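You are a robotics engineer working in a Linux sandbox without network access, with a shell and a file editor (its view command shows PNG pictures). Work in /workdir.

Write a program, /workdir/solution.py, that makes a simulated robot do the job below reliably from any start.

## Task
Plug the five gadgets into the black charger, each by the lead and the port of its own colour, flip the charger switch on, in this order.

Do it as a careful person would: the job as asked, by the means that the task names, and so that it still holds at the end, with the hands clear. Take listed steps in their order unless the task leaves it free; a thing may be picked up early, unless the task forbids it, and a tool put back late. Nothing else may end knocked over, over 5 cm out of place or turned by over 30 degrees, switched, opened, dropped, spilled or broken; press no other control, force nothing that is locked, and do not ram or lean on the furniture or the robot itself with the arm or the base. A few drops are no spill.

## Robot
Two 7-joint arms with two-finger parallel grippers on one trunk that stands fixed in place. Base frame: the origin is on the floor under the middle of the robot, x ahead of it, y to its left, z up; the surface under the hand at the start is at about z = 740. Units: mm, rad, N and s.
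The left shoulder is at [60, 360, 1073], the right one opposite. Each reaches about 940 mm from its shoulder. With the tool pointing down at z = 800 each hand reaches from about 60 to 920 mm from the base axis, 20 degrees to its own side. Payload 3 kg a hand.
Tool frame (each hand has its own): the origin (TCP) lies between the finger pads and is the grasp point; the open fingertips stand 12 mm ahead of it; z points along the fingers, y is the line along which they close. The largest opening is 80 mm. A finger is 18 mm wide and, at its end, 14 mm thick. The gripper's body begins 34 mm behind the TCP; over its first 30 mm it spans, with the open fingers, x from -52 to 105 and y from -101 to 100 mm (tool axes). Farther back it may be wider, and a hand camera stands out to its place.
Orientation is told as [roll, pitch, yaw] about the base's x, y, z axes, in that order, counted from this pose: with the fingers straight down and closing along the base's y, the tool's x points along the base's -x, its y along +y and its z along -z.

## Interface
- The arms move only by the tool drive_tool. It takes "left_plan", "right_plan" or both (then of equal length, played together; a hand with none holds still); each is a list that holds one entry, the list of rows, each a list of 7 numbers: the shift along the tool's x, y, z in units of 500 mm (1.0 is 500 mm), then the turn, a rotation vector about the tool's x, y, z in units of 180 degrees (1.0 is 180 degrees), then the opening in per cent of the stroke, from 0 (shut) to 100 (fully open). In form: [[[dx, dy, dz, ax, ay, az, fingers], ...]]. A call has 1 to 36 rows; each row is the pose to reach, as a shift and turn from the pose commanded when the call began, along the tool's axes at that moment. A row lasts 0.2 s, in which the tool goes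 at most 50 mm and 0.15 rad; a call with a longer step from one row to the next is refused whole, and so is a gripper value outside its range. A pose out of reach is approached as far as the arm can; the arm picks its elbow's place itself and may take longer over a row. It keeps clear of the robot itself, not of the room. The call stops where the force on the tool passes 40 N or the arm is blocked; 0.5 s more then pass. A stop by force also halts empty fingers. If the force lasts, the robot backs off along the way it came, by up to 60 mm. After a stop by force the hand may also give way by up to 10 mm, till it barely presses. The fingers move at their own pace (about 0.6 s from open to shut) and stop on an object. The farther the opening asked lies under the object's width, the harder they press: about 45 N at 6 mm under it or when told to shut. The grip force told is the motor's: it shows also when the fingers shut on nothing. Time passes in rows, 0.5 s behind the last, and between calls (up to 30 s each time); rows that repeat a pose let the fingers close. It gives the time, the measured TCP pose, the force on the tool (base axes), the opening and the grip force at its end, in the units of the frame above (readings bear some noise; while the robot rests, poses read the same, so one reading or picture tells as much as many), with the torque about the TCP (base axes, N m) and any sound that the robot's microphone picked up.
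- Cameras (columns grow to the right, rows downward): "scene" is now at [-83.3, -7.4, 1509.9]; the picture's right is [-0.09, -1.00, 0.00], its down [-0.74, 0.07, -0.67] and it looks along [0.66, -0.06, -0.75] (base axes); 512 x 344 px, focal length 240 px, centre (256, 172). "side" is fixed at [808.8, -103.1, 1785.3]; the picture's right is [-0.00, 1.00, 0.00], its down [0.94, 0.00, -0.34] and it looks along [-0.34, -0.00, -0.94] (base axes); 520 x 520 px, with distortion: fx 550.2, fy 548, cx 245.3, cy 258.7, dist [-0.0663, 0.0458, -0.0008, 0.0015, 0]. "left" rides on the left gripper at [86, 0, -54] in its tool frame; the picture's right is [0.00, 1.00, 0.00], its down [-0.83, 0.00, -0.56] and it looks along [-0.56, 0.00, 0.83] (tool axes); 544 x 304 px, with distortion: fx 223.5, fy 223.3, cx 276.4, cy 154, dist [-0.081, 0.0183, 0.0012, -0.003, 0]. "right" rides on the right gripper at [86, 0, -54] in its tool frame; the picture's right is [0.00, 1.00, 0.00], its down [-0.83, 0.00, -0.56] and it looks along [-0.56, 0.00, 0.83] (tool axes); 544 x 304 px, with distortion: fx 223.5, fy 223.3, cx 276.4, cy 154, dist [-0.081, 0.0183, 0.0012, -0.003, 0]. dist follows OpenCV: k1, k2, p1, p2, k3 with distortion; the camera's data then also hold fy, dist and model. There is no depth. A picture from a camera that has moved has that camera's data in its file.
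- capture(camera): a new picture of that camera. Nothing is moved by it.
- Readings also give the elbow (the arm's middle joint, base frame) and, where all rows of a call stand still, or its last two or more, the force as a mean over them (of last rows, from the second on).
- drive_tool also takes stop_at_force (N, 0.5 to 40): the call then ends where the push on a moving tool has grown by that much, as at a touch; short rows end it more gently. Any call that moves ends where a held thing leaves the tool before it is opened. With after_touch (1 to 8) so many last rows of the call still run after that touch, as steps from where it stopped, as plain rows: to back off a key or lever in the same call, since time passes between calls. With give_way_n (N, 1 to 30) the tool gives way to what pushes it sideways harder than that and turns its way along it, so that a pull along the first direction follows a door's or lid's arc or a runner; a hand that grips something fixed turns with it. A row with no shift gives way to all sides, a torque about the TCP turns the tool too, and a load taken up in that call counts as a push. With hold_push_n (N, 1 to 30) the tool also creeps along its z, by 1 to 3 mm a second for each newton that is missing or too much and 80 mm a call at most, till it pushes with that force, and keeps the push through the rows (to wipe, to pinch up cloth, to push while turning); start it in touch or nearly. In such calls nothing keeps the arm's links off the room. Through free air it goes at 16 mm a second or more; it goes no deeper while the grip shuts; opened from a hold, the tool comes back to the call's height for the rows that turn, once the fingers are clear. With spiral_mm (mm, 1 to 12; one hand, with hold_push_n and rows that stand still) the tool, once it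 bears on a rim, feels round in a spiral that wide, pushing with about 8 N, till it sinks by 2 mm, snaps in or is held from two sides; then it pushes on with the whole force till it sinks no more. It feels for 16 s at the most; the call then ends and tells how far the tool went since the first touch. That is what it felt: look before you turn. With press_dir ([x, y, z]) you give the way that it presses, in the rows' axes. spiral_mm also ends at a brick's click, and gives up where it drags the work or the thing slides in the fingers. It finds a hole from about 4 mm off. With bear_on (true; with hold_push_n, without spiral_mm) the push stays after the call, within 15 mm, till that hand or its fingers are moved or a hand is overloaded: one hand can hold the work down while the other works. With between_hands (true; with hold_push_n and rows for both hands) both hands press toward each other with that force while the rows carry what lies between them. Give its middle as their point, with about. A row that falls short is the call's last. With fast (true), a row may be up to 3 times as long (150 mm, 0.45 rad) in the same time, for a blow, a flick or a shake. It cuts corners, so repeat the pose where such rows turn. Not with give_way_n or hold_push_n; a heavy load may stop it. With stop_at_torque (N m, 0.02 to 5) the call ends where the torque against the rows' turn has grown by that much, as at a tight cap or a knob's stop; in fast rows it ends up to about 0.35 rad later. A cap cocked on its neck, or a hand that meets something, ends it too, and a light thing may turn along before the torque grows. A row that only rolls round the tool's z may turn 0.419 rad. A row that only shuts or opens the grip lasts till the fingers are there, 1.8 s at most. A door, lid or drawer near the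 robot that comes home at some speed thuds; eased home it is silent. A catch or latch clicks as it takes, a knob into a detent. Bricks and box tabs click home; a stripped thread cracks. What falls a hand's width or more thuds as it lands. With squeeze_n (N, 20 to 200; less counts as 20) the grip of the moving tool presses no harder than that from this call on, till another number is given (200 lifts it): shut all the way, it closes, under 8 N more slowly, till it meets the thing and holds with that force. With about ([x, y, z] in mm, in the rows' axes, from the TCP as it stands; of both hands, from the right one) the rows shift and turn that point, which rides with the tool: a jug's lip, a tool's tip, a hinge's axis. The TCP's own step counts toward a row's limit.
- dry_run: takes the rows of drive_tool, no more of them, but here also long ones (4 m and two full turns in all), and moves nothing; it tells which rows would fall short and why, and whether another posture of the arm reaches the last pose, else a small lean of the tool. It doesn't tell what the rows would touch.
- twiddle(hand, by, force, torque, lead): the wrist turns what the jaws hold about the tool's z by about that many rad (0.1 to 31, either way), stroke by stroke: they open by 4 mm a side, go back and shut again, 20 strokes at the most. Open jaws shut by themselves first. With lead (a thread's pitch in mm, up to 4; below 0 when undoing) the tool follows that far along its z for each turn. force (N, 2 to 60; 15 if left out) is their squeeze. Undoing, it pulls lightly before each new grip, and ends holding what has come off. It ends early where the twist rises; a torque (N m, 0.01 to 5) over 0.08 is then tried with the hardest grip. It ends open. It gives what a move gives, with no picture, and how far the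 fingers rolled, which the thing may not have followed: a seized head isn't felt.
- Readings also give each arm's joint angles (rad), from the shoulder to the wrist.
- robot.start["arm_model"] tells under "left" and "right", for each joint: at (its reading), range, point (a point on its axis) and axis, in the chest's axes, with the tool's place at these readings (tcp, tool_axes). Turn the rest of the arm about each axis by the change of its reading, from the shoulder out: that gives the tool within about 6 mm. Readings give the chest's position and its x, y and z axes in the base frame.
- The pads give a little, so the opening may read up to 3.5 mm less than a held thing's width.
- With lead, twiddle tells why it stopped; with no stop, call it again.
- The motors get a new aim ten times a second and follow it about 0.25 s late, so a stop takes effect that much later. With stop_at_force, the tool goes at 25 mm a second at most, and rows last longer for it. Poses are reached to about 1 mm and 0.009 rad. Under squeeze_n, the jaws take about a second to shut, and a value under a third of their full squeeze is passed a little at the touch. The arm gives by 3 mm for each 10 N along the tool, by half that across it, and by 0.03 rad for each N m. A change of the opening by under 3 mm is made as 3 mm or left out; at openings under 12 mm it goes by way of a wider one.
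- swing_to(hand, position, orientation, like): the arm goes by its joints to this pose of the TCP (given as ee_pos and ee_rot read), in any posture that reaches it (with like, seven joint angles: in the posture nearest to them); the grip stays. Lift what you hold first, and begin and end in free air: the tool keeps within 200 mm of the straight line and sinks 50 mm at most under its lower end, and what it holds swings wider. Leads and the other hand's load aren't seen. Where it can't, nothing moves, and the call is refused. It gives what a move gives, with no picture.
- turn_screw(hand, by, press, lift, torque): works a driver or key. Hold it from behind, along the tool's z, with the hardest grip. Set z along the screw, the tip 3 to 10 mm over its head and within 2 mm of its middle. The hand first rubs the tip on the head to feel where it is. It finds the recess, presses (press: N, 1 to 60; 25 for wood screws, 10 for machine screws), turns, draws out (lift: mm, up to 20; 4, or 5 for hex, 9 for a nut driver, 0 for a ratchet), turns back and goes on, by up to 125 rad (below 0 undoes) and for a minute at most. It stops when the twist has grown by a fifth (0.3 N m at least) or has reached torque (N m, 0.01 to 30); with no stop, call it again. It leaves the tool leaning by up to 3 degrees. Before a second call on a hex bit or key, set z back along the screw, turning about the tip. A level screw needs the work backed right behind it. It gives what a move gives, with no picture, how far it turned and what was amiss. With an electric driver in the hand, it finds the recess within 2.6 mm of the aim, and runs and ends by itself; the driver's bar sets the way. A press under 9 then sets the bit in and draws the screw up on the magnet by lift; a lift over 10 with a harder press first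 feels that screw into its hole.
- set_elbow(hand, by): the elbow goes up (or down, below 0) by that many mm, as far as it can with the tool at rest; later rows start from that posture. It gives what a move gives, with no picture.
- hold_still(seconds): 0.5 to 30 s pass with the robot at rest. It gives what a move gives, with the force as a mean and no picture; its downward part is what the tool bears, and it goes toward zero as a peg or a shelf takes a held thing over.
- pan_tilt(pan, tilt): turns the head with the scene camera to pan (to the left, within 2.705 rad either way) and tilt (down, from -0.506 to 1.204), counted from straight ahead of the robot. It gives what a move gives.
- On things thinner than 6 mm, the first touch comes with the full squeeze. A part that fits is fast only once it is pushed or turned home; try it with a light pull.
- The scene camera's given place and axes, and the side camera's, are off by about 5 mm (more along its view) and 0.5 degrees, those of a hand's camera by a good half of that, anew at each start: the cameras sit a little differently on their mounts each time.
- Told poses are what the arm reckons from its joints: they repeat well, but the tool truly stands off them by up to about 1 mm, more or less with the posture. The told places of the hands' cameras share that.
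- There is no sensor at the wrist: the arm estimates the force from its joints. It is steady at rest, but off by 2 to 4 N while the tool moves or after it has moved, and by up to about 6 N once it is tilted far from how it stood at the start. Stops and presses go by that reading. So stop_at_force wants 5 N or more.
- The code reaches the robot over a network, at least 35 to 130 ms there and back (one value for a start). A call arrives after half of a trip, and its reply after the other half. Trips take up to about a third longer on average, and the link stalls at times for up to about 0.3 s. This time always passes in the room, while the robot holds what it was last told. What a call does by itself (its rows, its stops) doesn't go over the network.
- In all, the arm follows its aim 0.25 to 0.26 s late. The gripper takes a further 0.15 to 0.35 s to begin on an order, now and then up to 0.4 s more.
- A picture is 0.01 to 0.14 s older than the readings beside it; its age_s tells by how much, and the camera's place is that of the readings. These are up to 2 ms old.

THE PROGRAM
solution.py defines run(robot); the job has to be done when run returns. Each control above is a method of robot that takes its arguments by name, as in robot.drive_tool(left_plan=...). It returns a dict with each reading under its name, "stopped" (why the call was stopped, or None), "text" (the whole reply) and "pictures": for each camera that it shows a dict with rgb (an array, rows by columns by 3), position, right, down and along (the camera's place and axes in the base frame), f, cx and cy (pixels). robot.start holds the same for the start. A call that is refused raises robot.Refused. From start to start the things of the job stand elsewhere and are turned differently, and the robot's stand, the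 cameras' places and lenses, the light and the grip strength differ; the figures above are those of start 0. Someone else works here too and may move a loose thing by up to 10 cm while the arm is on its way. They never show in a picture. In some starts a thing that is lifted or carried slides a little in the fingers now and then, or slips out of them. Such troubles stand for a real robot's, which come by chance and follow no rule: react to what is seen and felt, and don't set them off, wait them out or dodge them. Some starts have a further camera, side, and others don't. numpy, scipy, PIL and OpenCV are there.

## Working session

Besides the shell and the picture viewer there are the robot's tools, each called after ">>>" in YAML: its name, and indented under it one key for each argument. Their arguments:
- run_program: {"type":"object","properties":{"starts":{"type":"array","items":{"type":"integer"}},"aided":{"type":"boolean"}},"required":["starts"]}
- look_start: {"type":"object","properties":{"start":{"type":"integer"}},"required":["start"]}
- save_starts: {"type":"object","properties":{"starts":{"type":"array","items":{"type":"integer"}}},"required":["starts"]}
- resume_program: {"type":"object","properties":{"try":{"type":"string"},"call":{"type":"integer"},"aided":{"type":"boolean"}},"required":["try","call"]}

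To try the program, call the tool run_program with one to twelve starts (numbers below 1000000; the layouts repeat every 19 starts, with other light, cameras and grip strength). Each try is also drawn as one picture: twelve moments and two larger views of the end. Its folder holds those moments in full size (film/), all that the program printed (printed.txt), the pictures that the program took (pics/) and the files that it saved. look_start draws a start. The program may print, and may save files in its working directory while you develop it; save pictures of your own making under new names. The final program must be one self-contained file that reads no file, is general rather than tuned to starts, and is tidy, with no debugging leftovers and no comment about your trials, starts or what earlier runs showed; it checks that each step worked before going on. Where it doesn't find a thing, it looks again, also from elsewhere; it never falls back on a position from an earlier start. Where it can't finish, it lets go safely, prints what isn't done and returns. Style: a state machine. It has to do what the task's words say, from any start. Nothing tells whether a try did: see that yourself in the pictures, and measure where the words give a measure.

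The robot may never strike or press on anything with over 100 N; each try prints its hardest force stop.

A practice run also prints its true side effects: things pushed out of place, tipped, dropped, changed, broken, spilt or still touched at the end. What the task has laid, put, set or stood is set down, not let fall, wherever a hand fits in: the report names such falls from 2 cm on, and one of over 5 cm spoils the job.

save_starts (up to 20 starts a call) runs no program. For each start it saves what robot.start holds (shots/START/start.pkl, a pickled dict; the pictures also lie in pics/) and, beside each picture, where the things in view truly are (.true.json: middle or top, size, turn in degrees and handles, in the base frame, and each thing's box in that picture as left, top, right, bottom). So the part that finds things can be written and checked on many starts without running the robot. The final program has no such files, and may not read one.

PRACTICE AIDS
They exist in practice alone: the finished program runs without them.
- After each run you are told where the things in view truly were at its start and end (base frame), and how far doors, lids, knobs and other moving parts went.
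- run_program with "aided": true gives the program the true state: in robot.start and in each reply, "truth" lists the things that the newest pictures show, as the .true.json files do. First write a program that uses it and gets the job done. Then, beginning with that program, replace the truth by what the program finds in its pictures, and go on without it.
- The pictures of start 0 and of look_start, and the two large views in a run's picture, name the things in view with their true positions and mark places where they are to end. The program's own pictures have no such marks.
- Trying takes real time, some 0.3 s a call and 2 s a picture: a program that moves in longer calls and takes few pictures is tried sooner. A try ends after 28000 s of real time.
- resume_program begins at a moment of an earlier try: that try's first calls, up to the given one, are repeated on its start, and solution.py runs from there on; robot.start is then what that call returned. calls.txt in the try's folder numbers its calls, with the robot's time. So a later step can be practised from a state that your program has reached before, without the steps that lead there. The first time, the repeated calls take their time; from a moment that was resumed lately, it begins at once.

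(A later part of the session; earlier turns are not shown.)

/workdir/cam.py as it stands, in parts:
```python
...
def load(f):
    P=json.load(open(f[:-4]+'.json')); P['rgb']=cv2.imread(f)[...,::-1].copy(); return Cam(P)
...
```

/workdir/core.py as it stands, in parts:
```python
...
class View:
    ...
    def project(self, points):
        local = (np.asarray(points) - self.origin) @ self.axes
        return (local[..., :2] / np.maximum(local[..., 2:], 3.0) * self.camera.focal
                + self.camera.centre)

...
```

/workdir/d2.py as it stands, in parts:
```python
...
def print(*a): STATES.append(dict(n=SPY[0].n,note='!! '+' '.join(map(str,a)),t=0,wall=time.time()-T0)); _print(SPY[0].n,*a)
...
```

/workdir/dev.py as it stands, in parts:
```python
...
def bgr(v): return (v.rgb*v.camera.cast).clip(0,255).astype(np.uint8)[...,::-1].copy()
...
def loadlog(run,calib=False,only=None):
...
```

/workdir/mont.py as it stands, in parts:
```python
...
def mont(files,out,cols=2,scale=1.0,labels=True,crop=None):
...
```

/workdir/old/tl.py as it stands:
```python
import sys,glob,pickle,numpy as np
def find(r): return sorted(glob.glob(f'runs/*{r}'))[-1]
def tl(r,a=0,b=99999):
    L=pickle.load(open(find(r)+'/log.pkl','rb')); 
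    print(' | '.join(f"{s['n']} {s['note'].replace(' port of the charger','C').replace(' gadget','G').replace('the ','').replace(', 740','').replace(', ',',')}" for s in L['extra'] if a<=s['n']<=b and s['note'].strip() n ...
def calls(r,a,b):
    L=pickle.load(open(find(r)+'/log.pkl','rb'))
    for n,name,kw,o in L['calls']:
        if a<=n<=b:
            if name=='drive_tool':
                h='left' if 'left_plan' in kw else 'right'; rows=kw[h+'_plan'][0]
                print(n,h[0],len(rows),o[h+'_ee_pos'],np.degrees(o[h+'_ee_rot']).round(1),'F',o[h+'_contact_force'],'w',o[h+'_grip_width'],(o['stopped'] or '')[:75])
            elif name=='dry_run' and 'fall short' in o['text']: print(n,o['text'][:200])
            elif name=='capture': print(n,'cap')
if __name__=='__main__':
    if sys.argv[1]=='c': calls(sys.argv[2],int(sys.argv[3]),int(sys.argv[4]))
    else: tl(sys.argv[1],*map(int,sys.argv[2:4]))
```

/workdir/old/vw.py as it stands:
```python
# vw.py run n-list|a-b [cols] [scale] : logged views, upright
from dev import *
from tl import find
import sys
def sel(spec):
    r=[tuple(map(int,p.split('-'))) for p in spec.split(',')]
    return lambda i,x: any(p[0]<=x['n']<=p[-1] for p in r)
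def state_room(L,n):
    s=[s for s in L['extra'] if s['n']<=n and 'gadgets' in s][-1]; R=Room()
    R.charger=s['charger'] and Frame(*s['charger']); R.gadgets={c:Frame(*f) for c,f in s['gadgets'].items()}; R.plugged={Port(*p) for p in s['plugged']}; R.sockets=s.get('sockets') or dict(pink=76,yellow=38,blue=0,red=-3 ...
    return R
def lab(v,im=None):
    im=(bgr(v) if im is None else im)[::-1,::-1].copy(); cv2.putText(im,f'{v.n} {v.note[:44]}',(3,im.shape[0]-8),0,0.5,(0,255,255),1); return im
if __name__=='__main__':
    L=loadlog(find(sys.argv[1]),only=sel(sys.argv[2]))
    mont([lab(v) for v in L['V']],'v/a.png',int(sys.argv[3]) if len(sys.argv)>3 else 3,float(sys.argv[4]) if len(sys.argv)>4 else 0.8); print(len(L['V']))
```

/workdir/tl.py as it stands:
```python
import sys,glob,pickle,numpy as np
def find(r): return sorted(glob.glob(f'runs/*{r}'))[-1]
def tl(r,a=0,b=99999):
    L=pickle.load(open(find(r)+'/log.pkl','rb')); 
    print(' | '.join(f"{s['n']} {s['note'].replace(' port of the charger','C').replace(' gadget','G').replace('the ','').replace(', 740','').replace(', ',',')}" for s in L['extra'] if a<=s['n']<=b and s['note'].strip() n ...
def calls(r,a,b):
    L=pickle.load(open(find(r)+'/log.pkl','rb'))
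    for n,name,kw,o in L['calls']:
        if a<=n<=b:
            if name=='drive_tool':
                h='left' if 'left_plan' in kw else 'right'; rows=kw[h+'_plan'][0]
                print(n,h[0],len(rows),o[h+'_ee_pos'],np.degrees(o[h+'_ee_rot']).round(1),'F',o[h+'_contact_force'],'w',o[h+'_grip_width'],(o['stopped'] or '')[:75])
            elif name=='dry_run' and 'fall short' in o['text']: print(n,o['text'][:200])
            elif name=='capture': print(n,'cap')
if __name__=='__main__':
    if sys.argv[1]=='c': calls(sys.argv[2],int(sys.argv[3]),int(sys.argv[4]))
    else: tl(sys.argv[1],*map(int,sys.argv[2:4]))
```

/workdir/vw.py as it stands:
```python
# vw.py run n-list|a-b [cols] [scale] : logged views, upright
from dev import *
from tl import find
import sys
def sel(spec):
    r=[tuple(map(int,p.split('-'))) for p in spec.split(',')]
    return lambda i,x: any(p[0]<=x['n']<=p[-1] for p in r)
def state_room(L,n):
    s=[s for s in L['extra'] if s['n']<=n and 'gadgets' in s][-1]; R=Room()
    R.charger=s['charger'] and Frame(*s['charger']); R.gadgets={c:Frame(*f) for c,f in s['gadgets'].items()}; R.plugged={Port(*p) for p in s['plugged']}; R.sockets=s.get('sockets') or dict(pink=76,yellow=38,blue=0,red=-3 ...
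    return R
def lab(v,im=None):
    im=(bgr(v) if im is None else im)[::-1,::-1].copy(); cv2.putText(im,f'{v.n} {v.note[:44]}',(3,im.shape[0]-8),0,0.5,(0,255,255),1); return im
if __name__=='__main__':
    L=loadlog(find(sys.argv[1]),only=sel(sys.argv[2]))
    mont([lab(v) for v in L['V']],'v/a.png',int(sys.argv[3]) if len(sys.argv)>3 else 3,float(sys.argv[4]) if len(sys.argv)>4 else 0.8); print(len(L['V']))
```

>>> run_program:
  starts: [38000,40605,43209,45814,48424,51029,53627,56228,58828,61442,64036,66651]

```text
start 38000: the program ran to its end; ended at 1536 s after 816 calls; force stops 0; side effects: none; picture: runs/038_start38000/film.png
truly, at the start (base frame, mm): green lead middle [464.0, 207.0, 742.0]; green plug middle [389.0, 91.0, 746.0], turned -114.0 degrees; green plug middle [427.0, 74.0, 746.0], turned -141.0 degrees; red lead middle [560.0, 144.0, 743.0]; red plug middle [475.0, 4.0, 746.0], turned 163.0 degrees; red plug middle [510.0, -11.0, 746.0], turned -156.0 degrees; yellow lead middle [592.0, 22.0, 744.0]; yellow plug middle [591.0, -109.0, 746.0], turned -167.0 degrees; yellow plug middle [632.0, -106.0, 746.0], turned 178.0 degrees; blue lead middle [436.0, -293.0, 742.0]; blue plug middle [430.0, -145.0, 746.0], turned 44.0 degrees; blue plug middle [472.0, -150.0, 746.0], turned 70.0 degrees; pink lead middle [519.0, -335.0, 742.0]; pink plug middle [512.0, -212.0, 746.0], turned 58.0 degrees; pink plug middle [553.0, -217.0, 746.0], turned 52.0 degrees; charger switch middle [707.0, -120.0, 797.0], turned to -9.0 degrees (shut -9.0, open 9.0)
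truly, at the end (base frame, mm): green lead middle [527.0, -228.0, 752.0]; green plug middle [660.0, -327.0, 768.0], turned 99.0 degrees; green plug middle [650.0, -126.0, 768.0], turned -140.0 degrees; red lead middle [524.0, -276.0, 749.0]; red plug middle [656.0, -462.0, 768.0], turned -115.0 degrees; red plug middle [650.0, -88.0, 768.0], turned 141.0 degrees; yellow lead middle [537.0, -122.0, 752.0]; yellow plug middle [666.0, -226.0, 768.0], turned 174.0 degrees; yellow plug middle [649.0, -12.0, 767.0], turned -163.0 degrees; blue lead middle [526.0, 104.0, 749.0]; blue plug middle [650.0, -50.0, 768.0], turned -133.0 degrees; pink lead middle [536.0, 87.0, 752.0]; pink plug middle [660.0, 137.0, 768.0], turned -160.0 degrees; pink plug middle [650.0, 26.0, 768.0], turned -134.0 degrees; charger switch middle [707.0, -120.0, 797.0], turned to 9.0 degrees (shut -9.0, open 9.0); lit mirror middle [710.0, -462.0, 836.0], turned -90.0 degrees
truly, parts that move: charger switch turns from -9 (shut) to 9 (open) degrees: -9 at the start, -9 to 9 on the way, 9 at the end
385 There is no room for the hand.
816 All is plugged in and on.

start 40605: the program ran to its end; ended at 1524 s after 843 calls; force stops 0; side effects: none; picture: runs/038_start40605/film.png
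truly, at the start (base frame, mm): green lead middle [545.0, 197.0, 742.0]; green plug middle [448.0, 98.0, 746.0], turned -125.0 degrees; green plug middle [482.0, 73.0, 746.0], turned -152.0 degrees; red lead middle [630.0, 50.0, 743.0]; red plug middle [554.0, -87.0, 746.0], turned -97.0 degrees; red plug middle [593.0, -101.0, 746.0], turned -109.0 degrees; yellow lead middle [627.0, 140.0, 742.0]; yellow plug middle [597.0, 13.0, 746.0], turned -143.0 degrees; yellow plug middle [638.0, 6.0, 746.0], turned 147.0 degrees; blue lead middle [465.0, -385.0, 742.0]; blue plug middle [454.0, -237.0, 746.0], turned 46.0 degrees; blue plug middle [496.0, -240.0, 746.0], turned 73.0 degrees; pink lead middle [550.0, -296.0, 742.0]; pink plug middle [523.0, -176.0, 746.0], turned 68.0 degrees; pink plug middle [565.0, -174.0, 746.0], turned 62.0 degrees; charger switch middle [757.0, -170.0, 797.0], turned to -9.0 degrees (shut -9.0, open 9.0)
truly, at the end (base frame, mm): green lead middle [595.0, -284.0, 758.0]; green plug middle [709.0, -389.0, 767.0], turned 0.0 degrees; green plug middle [699.0, -176.0, 768.0], turned -55.0 degrees; red lead middle [623.0, -332.0, 772.0]; red plug middle [706.0, -516.0, 768.0], turned 9.0 degrees; red plug middle [700.0, -138.0, 768.0], turned -127.0 degrees; yellow lead middle [591.0, -191.0, 750.0]; yellow plug middle [715.0, -292.0, 767.0], turned -179.0 degrees; yellow plug middle [700.0, -62.0, 768.0], turned -178.0 degrees; blue lead middle [575.0, 48.0, 749.0]; blue plug middle [697.0, 198.0, 768.0], turned 180.0 degrees; blue plug middle [700.0, -100.0, 768.0], turned -173.0 degrees; pink lead middle [586.0, 33.0, 752.0]; pink plug middle [710.0, 78.0, 768.0], turned -177.0 degrees; pink plug middle [700.0, -24.0, 768.0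], turned -157.0 degrees; charger switch middle [758.0, -170.0, 797.0], turned to 9.0 degrees (shut -9.0, open 9.0)
truly, parts that move: charger switch turns from -9 (shut) to 9 (open) degrees: -9 at the start, -9 to 9 on the way, 9 at the end
843 All is plugged in and on.

start 43209: the program ran to its end; ended at 1605 s after 848 calls; force stops 1, the hardest at 40 N; side effects: none; picture: runs/038_start43209/film.png
truly, at the start (base frame, mm): green lead middle [420.0, 155.0, 742.0]; green plug middle [375.0, 24.0, 746.0], turned -100.0 degrees; green plug middle [417.0, 16.0, 746.0], turned -127.0 degrees; red lead middle [512.0, 284.0, 742.0]; red plug middle [450.0, 133.0, 746.0], turned -150.0 degrees; red plug middle [491.0, 122.0, 746.0], turned -91.0 degrees; yellow lead middle [585.0, 206.0, 742.0]; yellow plug middle [579.0, 76.0, 746.0], turned -120.0 degrees; yellow plug middle [621.0, 75.0, 746.0], turned 164.0 degrees; blue lead middle [405.0, -236.0, 742.0]; blue plug middle [438.0, -92.0, 746.0], turned 29.0 degrees; blue plug middle [477.0, -107.0, 746.0], turned 55.0 degrees; pink lead middle [557.0, -171.0, 742.0]; pink plug middle [562.0, -48.0, 746.0], turned 53.0 degrees; pink plug middle [603.0, -57.0, 746.0], turned 47.0 degrees; charger switch middle [707.0, -70.0, 797.0], turned to -9.0 degrees (shut -9.0, open 9.0)
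truly, at the end (base frame, mm): green lead middle [527.0, -180.0, 750.0]; green plug middle [658.0, -285.0, 768.0], turned 176.0 degrees; green plug middle [650.0, -76.0, 768.0], turned 133.0 degrees; red lead middle [522.0, -220.0, 751.0]; red plug middle [656.0, -402.0, 768.0], turned -84.0 degrees; red plug middle [650.0, -38.0, 768.0], turned -170.0 degrees; yellow lead middle [539.0, -85.0, 753.0]; yellow plug middle [666.0, -190.0, 768.0], turned -141.0 degrees; yellow plug middle [650.0, 38.0, 768.0], turned -162.0 degrees; blue lead middle [522.0, 141.0, 749.0]; blue plug middle [648.0, 282.0, 768.0], turned -143.0 degrees; blue plug middle [650.0, 0.0, 768.0], turned 165.0 degrees; pink lead middle [545.0, 128.0, 752.0]; pink plug middle [650.0, 76.0, 768.0], turned -123.0 degrees; pink plug middle [660.0, 177.0, 768.0], turned -157.0 degrees; charger switch middle [707.0, -70.0, 797.0], turned to 9.0 degrees (shut -9.0, open 9.0)
truly, parts that move: charger switch turns from -9 (shut) to 9 (open) degrees: -9 at the start, -9 to 9 on the way, 9 at the end
848 All is plugged in and on.

start 45814: the program ran to its end; ended at 1647 s after 870 calls; force stops 0; side effects: none; picture: runs/038_start45814/film.png
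truly, at the start (base frame, mm): green lead middle [409.0, 245.0, 742.0]; green plug middle [359.0, 116.0, 746.0], turned 80.0 degrees; green plug middle [400.0, 107.0, 746.0], turned -128.0 degrees; red lead middle [414.0, 160.0, 744.0]; red plug middle [430.0, 1.0, 746.0], turned -159.0 degrees; red plug middle [470.0, 11.0, 746.0], turned -99.0 degrees; yellow lead middle [517.0, 142.0, 742.0]; yellow plug middle [519.0, 9.0, 746.0], turned -100.0 degrees; yellow plug middle [561.0, 16.0, 746.0], turned -107.0 degrees; blue lead middle [384.0, -229.0, 742.0]; blue plug middle [422.0, -86.0, 746.0], turned 27.0 degrees; blue plug middle [461.0, -102.0, 746.0], turned 54.0 degrees; pink lead middle [584.0, -221.0, 742.0]; pink plug middle [508.0, -123.0, 746.0], turned 93.0 degrees; pink plug middle [545.0, -104.0, 746.0], turned 87.0 degrees; charger switch middle [707.0, -70.0, 797.0], turned to -9.0 degrees (shut -9.0, open 9.0)
truly, at the end (base frame, mm): green lead middle [528.0, -181.0, 749.0]; green plug middle [660.0, -283.0, 768.0], turned 171.0 degrees; green plug middle [650.0, -76.0, 768.0], turned -168.0 degrees; red lead middle [520.0, -223.0, 751.0]; red plug middle [656.0, -405.0, 768.0], turned 56.0 degrees; red plug middle [649.0, -38.0, 768.0], turned -171.0 degrees; yellow lead middle [539.0, -79.0, 752.0]; yellow plug middle [666.0, -187.0, 768.0], turned -110.0 degrees; yellow plug middle [650.0, 38.0, 768.0], turned -148.0 degrees; blue lead middle [527.0, 155.0, 749.0]; blue plug middle [648.0, 310.0, 768.0], turned -162.0 degrees; blue plug middle [650.0, 0.0, 768.0], turned 149.0 degrees; pink lead middle [537.0, 142.0, 752.0]; pink plug middle [660.0, 200.0, 768.0], turned -150.0 degrees; pink plug middle [650.0, 76.0, 768.0], turned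 -113.0 degrees; charger switch middle [707.0, -70.0, 797.0], turned to 9.0 degrees (shut -9.0, open 9.0)
truly, parts that move: charger switch turns from -9 (shut) to 9 (open) degrees: -9 at the start, -9 to 9 on the way, 9 at the end
86 The yellow gadget met something on its way.
102 The yellow gadget met something on its way.
870 All is plugged in and on.

start 48424: the program ran to its end; ended at 1536 s after 802 calls; force stops 1, the hardest at 40 N; side effects: none; picture: runs/038_start48424/film.png
truly, at the start (base frame, mm): green lead middle [431.0, 402.0, 742.0]; green plug middle [391.0, 270.0, 746.0], turned -98.0 degrees; green plug middle [433.0, 263.0, 746.0], turned -125.0 degrees; red lead middle [475.0, 299.0, 742.0]; red plug middle [439.0, 138.0, 746.0], turned 178.0 degrees; red plug middle [480.0, 142.0, 746.0], turned -100.0 degrees; yellow lead middle [617.0, 318.0, 742.0]; yellow plug middle [572.0, 207.0, 746.0], turned -104.0 degrees; yellow plug middle [606.0, 182.0, 746.0], turned 129.0 degrees; blue lead middle [363.0, -137.0, 742.0]; blue plug middle [369.0, 11.0, 746.0], turned 39.0 degrees; blue plug middle [411.0, 3.0, 746.0], turned 66.0 degrees; pink lead middle [586.0, -175.0, 742.0]; pink plug middle [586.0, -52.0, 746.0], turned 55.0 degrees; pink plug middle [627.0, -59.0, 746.0], turned 49.0 degrees; charger switch middle [707.0, 30.0, 797.0], turned to -9.0 degrees (shut -9.0, open 9.0)
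truly, at the end (base frame, mm): green lead middle [528.0, -82.0, 749.0]; green plug middle [660.0, -177.0, 768.0], turned -131.0 degrees; green plug middle [650.0, 24.0, 768.0], turned -176.0 degrees; red lead middle [521.0, -101.0, 750.0]; red plug middle [656.0, -293.0, 768.0], turned -95.0 degrees; red plug middle [649.0, 62.0, 768.0], turned -157.0 degrees; yellow lead middle [545.0, 7.0, 753.0]; yellow plug middle [666.0, -71.0, 768.0], turned 155.0 degrees; yellow plug middle [650.0, 138.0, 768.0], turned -158.0 degrees; blue lead middle [526.0, 251.0, 749.0]; blue plug middle [648.0, 406.0, 768.0], turned -114.0 degrees; blue plug middle [650.0, 100.0, 768.0], turned -159.0 degrees; pink lead middle [536.0, 230.0, 752.0]; pink plug middle [660.0, 266.0, 768.0], turned -150.0 degrees; pink plug middle [650.0, 176.0, 768.0], turned -167.0 degrees; charger switch middle [707.0, 30.0, 797.0], turned to 9.0 degrees (shut -9.0, open 9.0)
truly, parts that move: charger switch turns from -9 (shut) to 9 (open) degrees: -9 at the start, -9 to 9 on the way, 9 at the end
802 All is plugged in and on.

start 51029: the program ran to its end; ended at 1581 s after 829 calls; force stops 0; side effects: none; picture: runs/038_start51029/film.png
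truly, at the start (base frame, mm): green lead middle [413.0, 293.0, 743.0]; green plug middle [432.0, 155.0, 746.0], turned -82.0 degrees; green plug middle [467.0, 169.0, 746.0], turned -72.0 degrees; red lead middle [389.0, 200.0, 739.0]; red plug middle [465.0, 56.0, 746.0], turned -148.0 degrees; red plug middle [499.0, 80.0, 746.0], turned -148.0 degrees; yellow lead middle [491.0, 163.0, 742.0]; yellow plug middle [554.0, 43.0, 746.0], turned -157.0 degrees; yellow plug middle [585.0, 71.0, 746.0], turned -40.0 degrees; blue lead middle [372.0, -181.0, 737.0]; blue plug middle [429.0, -44.0, 746.0], turned 125.0 degrees; blue plug middle [465.0, -66.0, 746.0], turned 153.0 degrees; pink lead middle [613.0, -163.0, 742.0]; pink plug middle [542.0, -62.0, 746.0], turned 90.0 degrees; pink plug middle [580.0, -44.0, 746.0], turned 84.0 degrees; charger switch middle [757.0, -70.0, 797.0], turned to -9.0 degrees (shut -9.0, open 9.0)
truly, at the end (base frame, mm): green lead middle [591.0, -176.0, 755.0]; green plug middle [709.0, -270.0, 769.0], turned -90.0 degrees; green plug middle [700.0, -76.0, 768.0], turned 179.0 degrees; red lead middle [571.0, -223.0, 753.0]; red plug middle [700.0, -38.0, 768.0], turned 3.0 degrees; red plug middle [706.0, -393.0, 768.0], turned 45.0 degrees; yellow lead middle [588.0, -75.0, 751.0]; yellow plug middle [716.0, -180.0, 768.0], turned -156.0 degrees; yellow plug middle [700.0, 38.0, 768.0], turned -120.0 degrees; blue lead middle [574.0, 140.0, 750.0]; blue plug middle [698.0, 295.0, 768.0], turned 160.0 degrees; blue plug middle [700.0, 0.0, 767.0], turned -164.0 degrees; pink lead middle [587.0, 146.0, 751.0]; pink plug middle [709.0, 208.0, 768.0], turned -160.0 degrees; pink plug middle [700.0, 76.0, 768.0], turned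 -141.0 degrees; charger switch middle [757.0, -70.0, 797.0], turned to 9.0 degrees (shut -9.0, open 9.0)
truly, parts that move: charger switch turns from -9 (shut) to 9 (open) degrees: -9 at the start, -9 to 9 on the way, 9 at the end
829 All is plugged in and on.

start 53627: the program ran to its end; ended at 1755 s after 921 calls; force stops 0; side effects: none; picture: runs/038_start53627/film.png
truly, at the start (base frame, mm): green lead middle [531.0, 206.0, 742.0]; green plug middle [449.0, 94.0, 746.0], turned -122.0 degrees; green plug middle [486.0, 75.0, 746.0], turned -118.0 degrees; red lead middle [588.0, 99.0, 743.0]; red plug middle [492.0, -34.0, 746.0], turned 101.0 degrees; red plug middle [531.0, -53.0, 746.0], turned 60.0 degrees; yellow lead middle [546.0, 83.0, 744.0]; yellow plug middle [576.0, -47.0, 747.0], turned -67.0 degrees; yellow plug middle [615.0, -31.0, 746.0], turned 161.0 degrees; blue lead middle [477.0, -426.0, 742.0]; blue plug middle [494.0, -279.0, 746.0], turned 35.0 degrees; blue plug middle [535.0, -290.0, 746.0], turned 62.0 degrees; pink lead middle [660.0, -279.0, 742.0]; pink plug middle [643.0, -160.0, 746.0], turned 81.0 degrees; pink plug middle [685.0, -156.0, 746.0], turned -134.0 degrees; charger switch middle [757.0, -170.0, 797.0], turned to -9.0 degrees (shut -9.0, open 9.0)
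truly, at the end (base frame, mm): green lead middle [578.0, -275.0, 754.0]; green plug middle [710.0, -384.0, 768.0], turned -116.0 degrees; green plug middle [700.0, -176.0, 768.0], turned 1.0 degrees; red lead middle [661.0, -356.0, 760.0]; red plug middle [700.0, -138.0, 768.0], turned 165.0 degrees; red plug middle [706.0, -504.0, 767.0], turned 90.0 degrees; yellow lead middle [587.0, -171.0, 754.0]; yellow plug middle [716.0, -273.0, 768.0], turned -122.0 degrees; yellow plug middle [700.0, -62.0, 768.0], turned 123.0 degrees; blue lead middle [571.0, 40.0, 750.0]; blue plug middle [698.0, 178.0, 768.0], turned -143.0 degrees; blue plug middle [700.0, -100.0, 768.0], turned -135.0 degrees; pink lead middle [586.0, 34.0, 752.0]; pink plug middle [710.0, 66.0, 768.0], turned -162.0 degrees; pink plug middle [700.0, -24.0, 768.0], turned -147.0 degrees; charger switch middle [758.0, -170.0, 797.0], turned to 9.0 degrees (shut -9.0, open 9.0)
truly, parts that move: charger switch turns from -9 (shut) to 9 (open) degrees: -9 at the start, -9 to 9 on the way, 9 at the end
921 All is plugged in and on.

start 56228: the program ran to its end; ended at 1529 s after 824 calls; force stops 0; side effects: none; picture: runs/038_start56228/film.png
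truly, at the start (base frame, mm): green lead middle [472.0, 127.0, 742.0]; green plug middle [455.0, -10.0, 746.0], turned -88.0 degrees; green plug middle [497.0, -9.0, 746.0], turned -115.0 degrees; red lead middle [545.0, 119.0, 743.0]; red plug middle [548.0, -45.0, 746.0], turned -138.0 degrees; red plug middle [589.0, -38.0, 746.0], turned -88.0 degrees; yellow lead middle [603.0, 78.0, 743.0]; yellow plug middle [670.0, -37.0, 746.0], turned -144.0 degrees; yellow plug middle [702.0, -11.0, 746.0], turned -145.0 degrees; blue lead middle [556.0, -283.0, 744.0]; blue plug middle [488.0, -151.0, 746.0], turned 22.0 degrees; blue plug middle [528.0, -138.0, 746.0], turned 38.0 degrees; pink lead middle [597.0, -301.0, 743.0]; pink plug middle [596.0, -173.0, 746.0], turned 178.0 degrees; pink plug middle [638.0, -191.0, 746.0], turned -176.0 degrees; charger switch middle [807.0, -120.0, 797.0], turned to -9.0 degrees (shut -9.0, open 9.0)
truly, at the end (base frame, mm): green lead middle [626.0, -222.0, 752.0]; green plug middle [760.0, -321.0, 768.0], turned 156.0 degrees; green plug middle [750.0, -126.0, 768.0], turned -131.0 degrees; red lead middle [616.0, -255.0, 749.0]; red plug middle [756.0, -420.0, 768.0], turned 105.0 degrees; red plug middle [750.0, -88.0, 768.0], turned -171.0 degrees; yellow lead middle [637.0, -120.0, 752.0]; yellow plug middle [766.0, -221.0, 768.0], turned -160.0 degrees; yellow plug middle [750.0, -12.0, 768.0], turned -141.0 degrees; blue lead middle [622.0, 91.0, 749.0]; blue plug middle [747.0, 229.0, 767.0], turned -153.0 degrees; blue plug middle [750.0, -50.0, 768.0], turned -146.0 degrees; pink lead middle [636.0, 82.0, 752.0]; pink plug middle [760.0, 122.0, 768.0], turned -149.0 degrees; pink plug middle [750.0, 26.0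, 768.0], turned 148.0 degrees; charger switch middle [807.0, -120.0, 797.0], turned to 9.0 degrees (shut -9.0, open 9.0)
truly, parts that move: charger switch turns from -9 (shut) to 9 (open) degrees: -9 at the start, -9 to 9 on the way, 9 at the end
824 All is plugged in and on.

start 58828: the program ran to its end; ended at 1693 s after 888 calls; force stops 1, the hardest at 40 N; side effects: none; picture: runs/038_start58828/film.png
truly, at the start (base frame, mm): green lead middle [292.0, 130.0, 742.0]; green plug middle [317.0, -6.0, 746.0], turned -164.0 degrees; green plug middle [356.0, 8.0, 746.0], turned -158.0 degrees; red lead middle [485.0, 325.0, 742.0]; red plug middle [485.0, 162.0, 746.0], turned 114.0 degrees; red plug middle [527.0, 167.0, 746.0], turned -69.0 degrees; yellow lead middle [455.0, 173.0, 743.0]; yellow plug middle [483.0, 44.0, 746.0], turned -60.0 degrees; yellow plug middle [521.0, 60.0, 746.0], turned 48.0 degrees; blue lead middle [438.0, -250.0, 742.0]; blue plug middle [385.0, -112.0, 746.0], turned 63.0 degrees; blue plug middle [426.0, -103.0, 746.0], turned 89.0 degrees; pink lead middle [520.0, -165.0, 742.0]; pink plug middle [540.0, -43.0, 746.0], turned 46.0 degrees; pink plug middle [580.0, -57.0, 746.0], turned 40.0 degrees; charger switch middle [657.0, -70.0, 797.0], turned to -9.0 degrees (shut -9.0, open 9.0)
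truly, at the end (base frame, mm): green lead middle [478.0, -171.0, 749.0]; green plug middle [610.0, -273.0, 768.0], turned -93.0 degrees; green plug middle [600.0, -76.0, 768.0], turned -149.0 degrees; red lead middle [469.0, -212.0, 751.0]; red plug middle [606.0, -387.0, 768.0], turned -116.0 degrees; red plug middle [600.0, -38.0, 768.0], turned -109.0 degrees; yellow lead middle [486.0, -68.0, 752.0]; yellow plug middle [616.0, -172.0, 768.0], turned 36.0 degrees; yellow plug middle [600.0, 38.0, 768.0], turned -147.0 degrees; blue lead middle [473.0, 145.0, 749.0]; blue plug middle [598.0, 288.0, 768.0], turned 149.0 degrees; blue plug middle [600.0, 0.0, 768.0], turned -107.0 degrees; pink lead middle [486.0, 133.0, 752.0]; pink plug middle [609.0, 183.0, 768.0], turned 179.0 degrees; pink plug middle [600.0, 76.0, 768.0], turned -160.0 degrees; charger switch middle [657.0, -70.0, 797.0], turned to 9.0 degrees (shut -9.0, open 9.0)
truly, parts that move: charger switch turns from -9 (shut) to 9 (open) degrees: -9 at the start, -9 to 9 on the way, 9 at the end
888 All is plugged in and on.

start 61442: the program ran to its end; ended at 1714 s after 898 calls; force stops 1, the hardest at 40 N; side effects: none; picture: runs/038_start61442/film.png
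truly, at the start (base frame, mm): green lead middle [333.0, 186.0, 742.0]; green plug middle [334.0, 48.0, 746.0], turned -81.0 degrees; green plug middle [375.0, 54.0, 746.0], turned -108.0 degrees; red lead middle [424.0, 302.0, 742.0]; red plug middle [436.0, 140.0, 746.0], turned -124.0 degrees; red plug middle [477.0, 148.0, 746.0], turned -83.0 degrees; yellow lead middle [509.0, 140.0, 742.0]; yellow plug middle [445.0, 21.0, 746.0], turned -152.0 degrees; yellow plug middle [486.0, 12.0, 746.0], turned -128.0 degrees; blue lead middle [436.0, -344.0, 742.0]; blue plug middle [397.0, -201.0, 746.0], turned 57.0 degrees; blue plug middle [438.0, -196.0, 746.0], turned 83.0 degrees; pink lead middle [471.0, -234.0, 742.0]; pink plug middle [466.0, -109.0, 746.0], turned -59.0 degrees; pink plug middle [502.0, -131.0, 746.0], turned 99.0 degrees; charger switch middle [657.0, -70.0, 797.0], turned to -9.0 degrees (shut -9.0, open 9.0)
truly, at the end (base frame, mm): green lead middle [479.0, -190.0, 749.0]; green plug middle [610.0, -270.0, 768.0], turned -112.0 degrees; green plug middle [600.0, -76.0, 768.0], turned -124.0 degrees; red lead middle [474.0, -220.0, 749.0]; red plug middle [606.0, -412.0, 768.0], turned -90.0 degrees; red plug middle [600.0, -38.0, 768.0], turned -122.0 degrees; yellow lead middle [488.0, -69.0, 753.0]; yellow plug middle [616.0, -179.0, 768.0], turned -70.0 degrees; yellow plug middle [600.0, 38.0, 768.0], turned -130.0 degrees; blue lead middle [470.0, 138.0, 751.0]; blue plug middle [598.0, 275.0, 768.0], turned -158.0 degrees; blue plug middle [600.0, 0.0, 768.0], turned -161.0 degrees; pink lead middle [491.0, 103.0, 752.0]; pink plug middle [610.0, 180.0, 768.0], turned -151.0 degrees; pink plug middle [600.0, 76.0, 768.0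], turned -128.0 degrees; charger switch middle [657.0, -70.0, 797.0], turned to 9.0 degrees (shut -9.0, open 9.0)
truly, parts that move: charger switch turns from -9 (shut) to 9 (open) degrees: -9 at the start, -9 to 9 on the way, 9 at the end
784 it found no way there; nothing moved
898 All is plugged in and on.

start 64036: the program ran to its end; ended at 1734 s after 915 calls; force stops 0; side effects: none; picture: runs/038_start64036/film.png
truly, at the start (base frame, mm): green lead middle [429.0, 340.0, 740.0]; green plug middle [472.0, 209.0, 746.0], turned -133.0 degrees; green plug middle [509.0, 228.0, 746.0], turned -153.0 degrees; red lead middle [614.0, 234.0, 743.0]; red plug middle [522.0, 99.0, 746.0], turned 142.0 degrees; red plug middle [560.0, 82.0, 746.0], turned -176.0 degrees; yellow lead middle [671.0, 229.0, 743.0]; yellow plug middle [637.0, 102.0, 746.0], turned -27.0 degrees; yellow plug middle [677.0, 96.0, 746.0], turned 33.0 degrees; blue lead middle [573.0, -141.0, 743.0]; blue plug middle [517.0, -3.0, 746.0], turned -163.0 degrees; blue plug middle [558.0, 6.0, 746.0], turned -168.0 degrees; pink lead middle [634.0, -149.0, 743.0]; pink plug middle [633.0, -28.0, 746.0], turned 14.0 degrees; pink plug middle [674.0, -31.0, 746.0], turned -28.0 degrees; charger switch middle [807.0, -20.0, 797.0], turned to -9.0 degrees (shut -9.0, open 9.0)
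truly, at the end (base frame, mm): green lead middle [631.0, -130.0, 754.0]; green plug middle [760.0, -254.0, 768.0], turned -135.0 degrees; green plug middle [750.0, -26.0, 768.0], turned 3.0 degrees; red lead middle [692.0, -192.0, 757.0]; red plug middle [755.0, -355.0, 769.0], turned 90.0 degrees; red plug middle [750.0, 12.0, 768.0], turned 78.0 degrees; yellow lead middle [638.0, -23.0, 752.0]; yellow plug middle [766.0, -125.0, 768.0], turned -156.0 degrees; yellow plug middle [750.0, 88.0, 768.0], turned -179.0 degrees; blue lead middle [634.0, 181.0, 766.0]; blue plug middle [750.0, 50.0, 768.0], turned 14.0 degrees; blue plug middle [748.0, 340.0, 768.0], turned -89.0 degrees; pink lead middle [639.0, 184.0, 752.0]; pink plug middle [750.0, 126.0, 768.0], turned -41.0 degrees; pink plug middle [760.0, 230.0, 768.0], turned -32.0 degrees; charger switch middle [807.0, -20.0, 797.0], turned to 9.0 degrees (shut -9.0, open 9.0)
truly, parts that move: charger switch turns from -9 (shut) to 9 (open) degrees: -9 at the start, -9 to 9 on the way, 9 at the end
317 The fingers have no room at the pink plug.
915 All is plugged in and on.

start 66651: the program ran to its end; ended at 1488 s after 774 calls; force stops 1, the hardest at 40 N; side effects: none; picture: runs/038_start66651/film.png
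truly, at the start (base frame, mm): green lead middle [372.0, 295.0, 742.0]; green plug middle [361.0, 157.0, 746.0], turned -85.0 degrees; green plug middle [403.0, 160.0, 746.0], turned -113.0 degrees; red lead middle [458.0, 230.0, 742.0]; red plug middle [435.0, 66.0, 746.0], turned 130.0 degrees; red plug middle [474.0, 81.0, 746.0], turned -99.0 degrees; yellow lead middle [572.0, 140.0, 742.0]; yellow plug middle [545.0, 9.0, 746.0], turned -113.0 degrees; yellow plug middle [587.0, 7.0, 746.0], turned -120.0 degrees; blue lead middle [468.0, -194.0, 743.0]; blue plug middle [387.0, -72.0, 746.0], turned 20.0 degrees; blue plug middle [423.0, -51.0, 746.0], turned 19.0 degrees; pink lead middle [481.0, -251.0, 743.0]; pink plug middle [488.0, -127.0, 746.0], turned 75.0 degrees; pink plug middle [529.0, -139.0, 746.0], turned 78.0 degrees; charger switch middle [707.0, -70.0, 797.0], turned to -9.0 degrees (shut -9.0, open 9.0)
truly, at the end (base frame, mm): green lead middle [527.0, -177.0, 750.0]; green plug middle [660.0, -274.0, 768.0], turned -159.0 degrees; green plug middle [650.0, -76.0, 768.0], turned -130.0 degrees; red lead middle [532.0, -232.0, 751.0]; red plug middle [656.0, -436.0, 768.0], turned 159.0 degrees; red plug middle [650.0, -38.0, 768.0], turned -161.0 degrees; yellow lead middle [537.0, -73.0, 752.0]; yellow plug middle [666.0, -175.0, 768.0], turned -142.0 degrees; yellow plug middle [650.0, 38.0, 768.0], turned 155.0 degrees; blue lead middle [525.0, 151.0, 749.0]; blue plug middle [648.0, 300.0, 768.0], turned -153.0 degrees; blue plug middle [650.0, 0.0, 768.0], turned 129.0 degrees; pink lead middle [536.0, 139.0, 751.0]; pink plug middle [660.0, 195.0, 768.0], turned -146.0 degrees; pink plug middle [649.0, 76.0, 767.0], turned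 -149.0 degrees; charger switch middle [707.0, -70.0, 797.0], turned to 9.0 degrees (shut -9.0, open 9.0)
truly, parts that move: charger switch turns from -9 (shut) to 9 (open) degrees: -9 at the start, -9 to 9 on the way, 9 at the end
774 All is plugged in and on.
```

```bash
cd /workdir; diff -r src src_v28 && echo same; python3 tl.py 038_start38000 290 470 1600; python3 tl.py c 038_start38000 372 392 | cut -c1-130; python3 tl.py c 038_start38000 805 816 | cut -c1-130; python3 - <<'E'
import cv2
im=cv2.imread('runs/038_start38000/film.png'); print(im.shape)
h=im.shape[0]; part=im[int(h*0.5):]; s=1400/part.shape[1]
cv2.imwrite('v/a.png',cv2.resize(part,None,fx=s,fy=s,interpolation=cv2.INTER_AREA))
E
```

```text
same
312 pick pinkC [578,-47,-43] right | 323 insert pinkC [24,0,0,-5,1,0] | 353 pick blueG [507,-135,59] right | 365 insert blueG [28,0,0,-8,1,0] | 385 !! There is no room for hand. | 385 recover  | 386 survey  | 423 pick blueC [567,-170,-75] right | 435 insert blueC [28,0,0,-8,1,0] | 465 fetch red 2 wall 3878
372 r 4 [621.6, 257.3, 778.5] [ -0.1 -28.1   0.1] F [0.2, 0.5, 0.9] w 10.9 
373 r 3 [626.4, 257.7, 778.9] [ -0.1 -28.2   0. ] F [-0.8, -0.5, 1.6] w 10.9 
374 r 3 [628.1, 258.1, 778.7] [ -0.1 -28.1   0. ] F [-5.1, -2.3, 3.3] w 10.9 
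375 r 2 [628.9, 258.0, 778.6] [ -0.2 -28.1  -0.1] F [-6.8, -4.4, 5.0] w 10.9 
376 r 2 [629.1, 258.0, 778.7] [ -0.2 -28.    0. ] F [-8.9, -4.9, 4.6] w 10.9 
377 r 3 [630.6, 258.5, 778.8] [ -0.3 -28.   -0.2] F [-14.9, -8.0, 7.1] w 10.9 
378 r 2 [631.0, 258.6, 778.8] [ -0.3 -27.9  -0.3] F [-17.3, -9.1, 7.3] w 10.9 
379 r 2 [631.1, 258.7, 778.8] [ -0.3 -27.9  -0.3] F [-17.1, -9.0, 7.2] w 10.9 
380 r 3 [634.0, 258.7, 779.0] [ -0.1 -27.7  -0.3] F [-15.9, -9.2, 5.8] w 10.9 
381 r 3 [635.6, 258.9, 779.0] [ -0.1 -27.7  -0.3] F [-21.5, -11.7, 7.1] w 10.9 
382 r 2 [635.6, 258.9, 778.9] [ -0.2 -27.7  -0.3] F [-25.5, -14.2, 7.9] w 10.9 
383 r 5 [635.7, 257.8, 778.5] [  0.3 -27.9   0.1] F [-1.3, 2.3, 0.0] w 10.9 
384 r 6 [635.9, 257.5, 778.4] [  0.3 -27.9  -0.4] F [-1.1, 0.0, -0.1] w 24.1 
385 r 4 [614.3, 256.4, 818.3] [  0.3 -28.   -0.4] F [-1.3, 0.1, 1.8] w 24.1 
386 r 4 [594.1, 257.9, 858.3] [  0.3 -28.   -0.4] F [-0.6, -0.1, -0.4] w 24.1 
388 r 21 [589.8, -500.0, 1078.2] [0.1 0.2 0. ] F [-2.2, 0.8, -0.8] w 79.9 
392 l 7 [559.9, 380.4, 1009.9] [-0.1  0.  -0.1] F [-0.4, 0.3, -1.2] w 79.9 
805 r 2 [732.3, -119.6, 817.1] [  0.1 -18.2 -60. ] F [0.7, -2.0, 2.7] w 0.0 
806 r 2 [733.0, -119.7, 815.8] [  0.1 -18.2 -60. ] F [-0.5, -1.2, 4.0] w 0.0 
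807 r 2 [733.2, -119.7, 815.5] [  0.1 -18.3 -60. ] F [1.1, -1.3, 4.7] w 0.0 
808 r 3 [733.7, -119.6, 813.3] [  0.2 -18.3 -60. ] F [3.2, -1.0, 5.2] w 0.0 
809 r 3 [733.6, -119.6, 812.9] [  0.2 -18.3 -60. ] F [1.0, -2.1, 9.6] w 0.0 
810 r 2 [733.6, -119.6, 812.9] [  0.2 -18.3 -60. ] F [0.8, -2.0, 9.6] w 0.0 
811 r 4 [731.9, -119.6, 845.6] [  0.2 -17.8 -60. ] F [-1.3, -0.4, 0.3] w 0.0 
813 r 13 [643.7, -91.9, 970.7] [ 0.1  0.1 -0.1] F [-2.5, -2.1, 0.1] w 79.9 
814 cap
816 r 13 [590.3, -500.7, 1079.5] [ 0.1  0.1 -0.1] F [-0.2, -2.0, -0.2] w 79.9 
(1000, 1280, 3)
```

View /workdir/v/a.png

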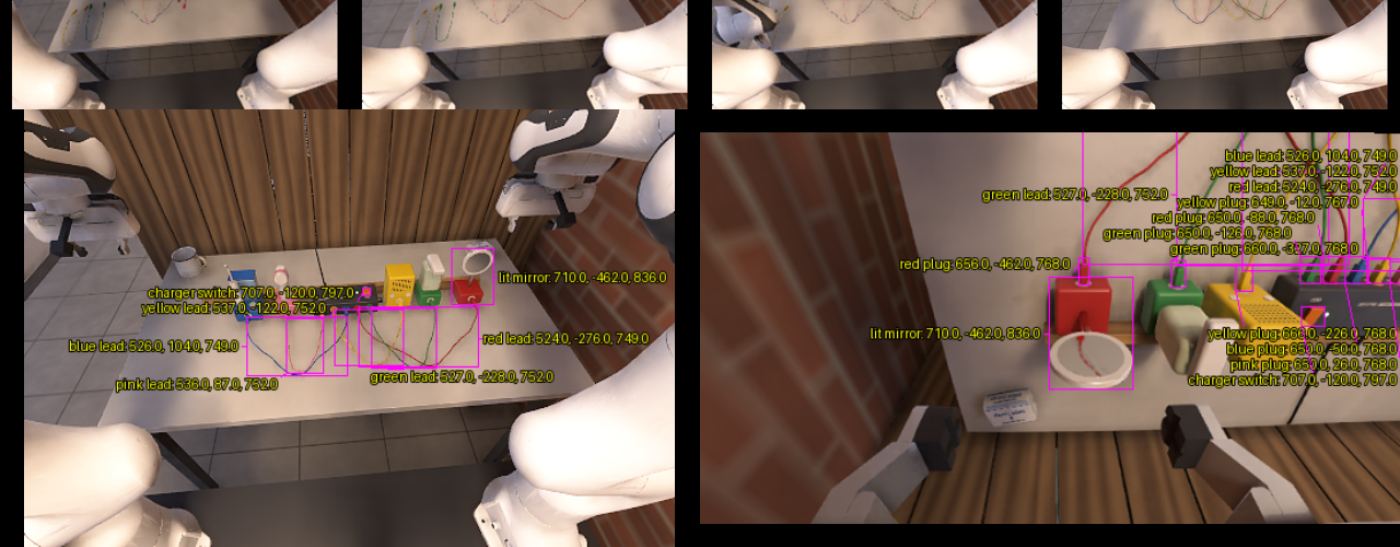

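```bash
cd /workdir; python3 - <<'E'
from vw import *
import pickle
L=pickle.load(open('runs/038_start38000/log.pkl','rb'))
print('snap',sum('snap' in (o.get('heard') or '') for n,nm,kw,o in L['calls']),'pop',sum('pop' in (o.get('heard') or '') for n,nm,kw,o in L['calls']))
ns=[v['n'] for v in L['views'] if v['hand']=='left' and v['note'].startswith('choose') and v['pic']['position'][1]>120][-1:]; print(ns, L['views'][-1]['n'])
L=loadlog('runs/038_start38000',only=lambda i,x:x['n'] in ns); ims=[]
for v in L['V']:
    c=v.project([640,200,768]).astype(int); im=bgr(v)[max(c[1]-60,0):c[1]+60,max(c[0]-110,0):c[0]+110]; ims.append(lab(v,cv2.resize(im,(660,360),interpolation=cv2.INTER_CUBIC)))
f=cv2.imread(sorted(glob.glob('runs/038_start38000/film/*.png'))[-1]); h,w=f.shape[:2]
ims.append(cv2.resize(f[int(h*.28):int(h*.65),int(w*.28):int(w*.72)],(660,360),interpolation=cv2.INTER_CUBIC))
mont(ims,'v/a.png',2,1.0)
E
python3 tl.py 038_start45814 28 160 700; python3 tl.py c 038_start45814 76 104 | grep -v "fall short" | cut -c1-105; python3 tl.py 038_start61442 740 830 600
```

```text
snap 10 pop 0
[762] 814
30 push red right | 43 push pink left | 59 push blue left | 72 carry yellow right | 86 !! The yellowG met something on its way. | 91 carry yellow right | 102 !! The yellowG met something on its way. | 107 carry yellow right | 122 push green right | 135 push yellow right | 152 identify  | 155 sort  wall 3988
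77 r 12 [523.9, -184.9, 889.5] [-0.1  0.1 15.6] F [0.7, 2.6, -1.5] w 79.8 
78 cap
80 r 15 [639.7, -152.9, 895.5] [  0.1  -0.2 -75.5] F [-1.6, -0.2, -1.6] w 79.8 
81 r 9 [639.7, -152.8, 851.1] [  0.1  -0.2 -75.5] F [-1.9, 0.3, -1.4] w 79.8 
82 r 6 [639.7, -153.2, 850.9] [  0.1   0.2 -75.4] F [-1.6, -0.6, -1.3] w 70.0 
83 r 2 [639.9, -153.6, 866.6] [  0.    0.1 -75.4] F [0.5, 1.0, -6.4] w 70.0 
84 r 11 [643.0, -154.6, 867.4] [ -1.2   0.7 -75.6] F [0.5, -0.2, -7.6] w 70.0 stopped in row 2 (right han
85 r 1 [640.8, -153.2, 866.7] [ -0.1   0.3 -75.8] F [-0.4, -0.6, -6.0] w 70.0 
86 r 6 [640.0, -152.4, 852.0] [  0.    0.1 -75.8] F [-1.0, 0.0, 0.4] w 70.0 
87 r 6 [639.9, -152.5, 852.0] [  0.    0.2 -75.7] F [1.7, -0.1, -2.2] w 80.0 
88 r 3 [640.3, -152.9, 893.4] [  0.    0.2 -75.7] F [0.3, 0.2, -0.6] w 80.0 
90 r 15 [524.0, -182.3, 890.1] [ 0.3  0.  14.5] F [0.1, -0.5, -2.3] w 80.0 
91 cap
93 r 4 [523.0, -180.6, 890.0] [ 0.3  0.  14.5] F [-1.1, -1.1, -2.6] w 80.0 
94 cap
96 r 15 [639.9, -150.1, 896.0] [ -0.1  -0.2 -75.9] F [0.4, -0.3, -1.9] w 80.0 
97 r 10 [639.3, -150.2, 850.5] [ -0.1  -0.2 -75.8] F [0.0, 0.1, -0.6] w 80.0 
98 r 6 [639.3, -150.2, 850.6] [ -0.2  -0.1 -75.8] F [0.0, 1.1, -1.5] w 70.0 
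99 r 2 [638.9, -150.5, 866.9] [ -0.3   0.  -75.8] F [0.7, 0.7, -7.3] w 70.0 
100 r 11 [642.4, -151.6, 866.5] [ -1.4   0.8 -75.9] F [-0.1, 0.0, -7.2] w 70.2 stopped in row 2 (right ha
101 r 1 [639.3, -149.8, 867.2] [  0.    0.2 -75.4] F [1.3, 2.0, -6.7] w 70.2 
102 r 6 [638.6, -149.5, 853.2] [  0.1  -0.1 -75.4] F [-2.3, 0.6, -4.7] w 70.2 stopped in row 6 (right han
103 r 6 [638.6, -149.7, 853.2] [  0.1   0.  -75.4] F [-1.8, -0.6, -1.5] w 80.0 
104 r 3 [639.2, -150.4, 898.0] [  0.    0.  -75.4] F [1.2, -0.8, -1.7] w 80.0 
750 insert yellowC [24,0,0,-5,1,0] | 781 pick yellowG [368,-54,-75] left | 784 !! it found no way there; nothing moved | 784 recover  | 785 survey  | 820 pick yellowG [365,-46,-74] right wall 4017
```

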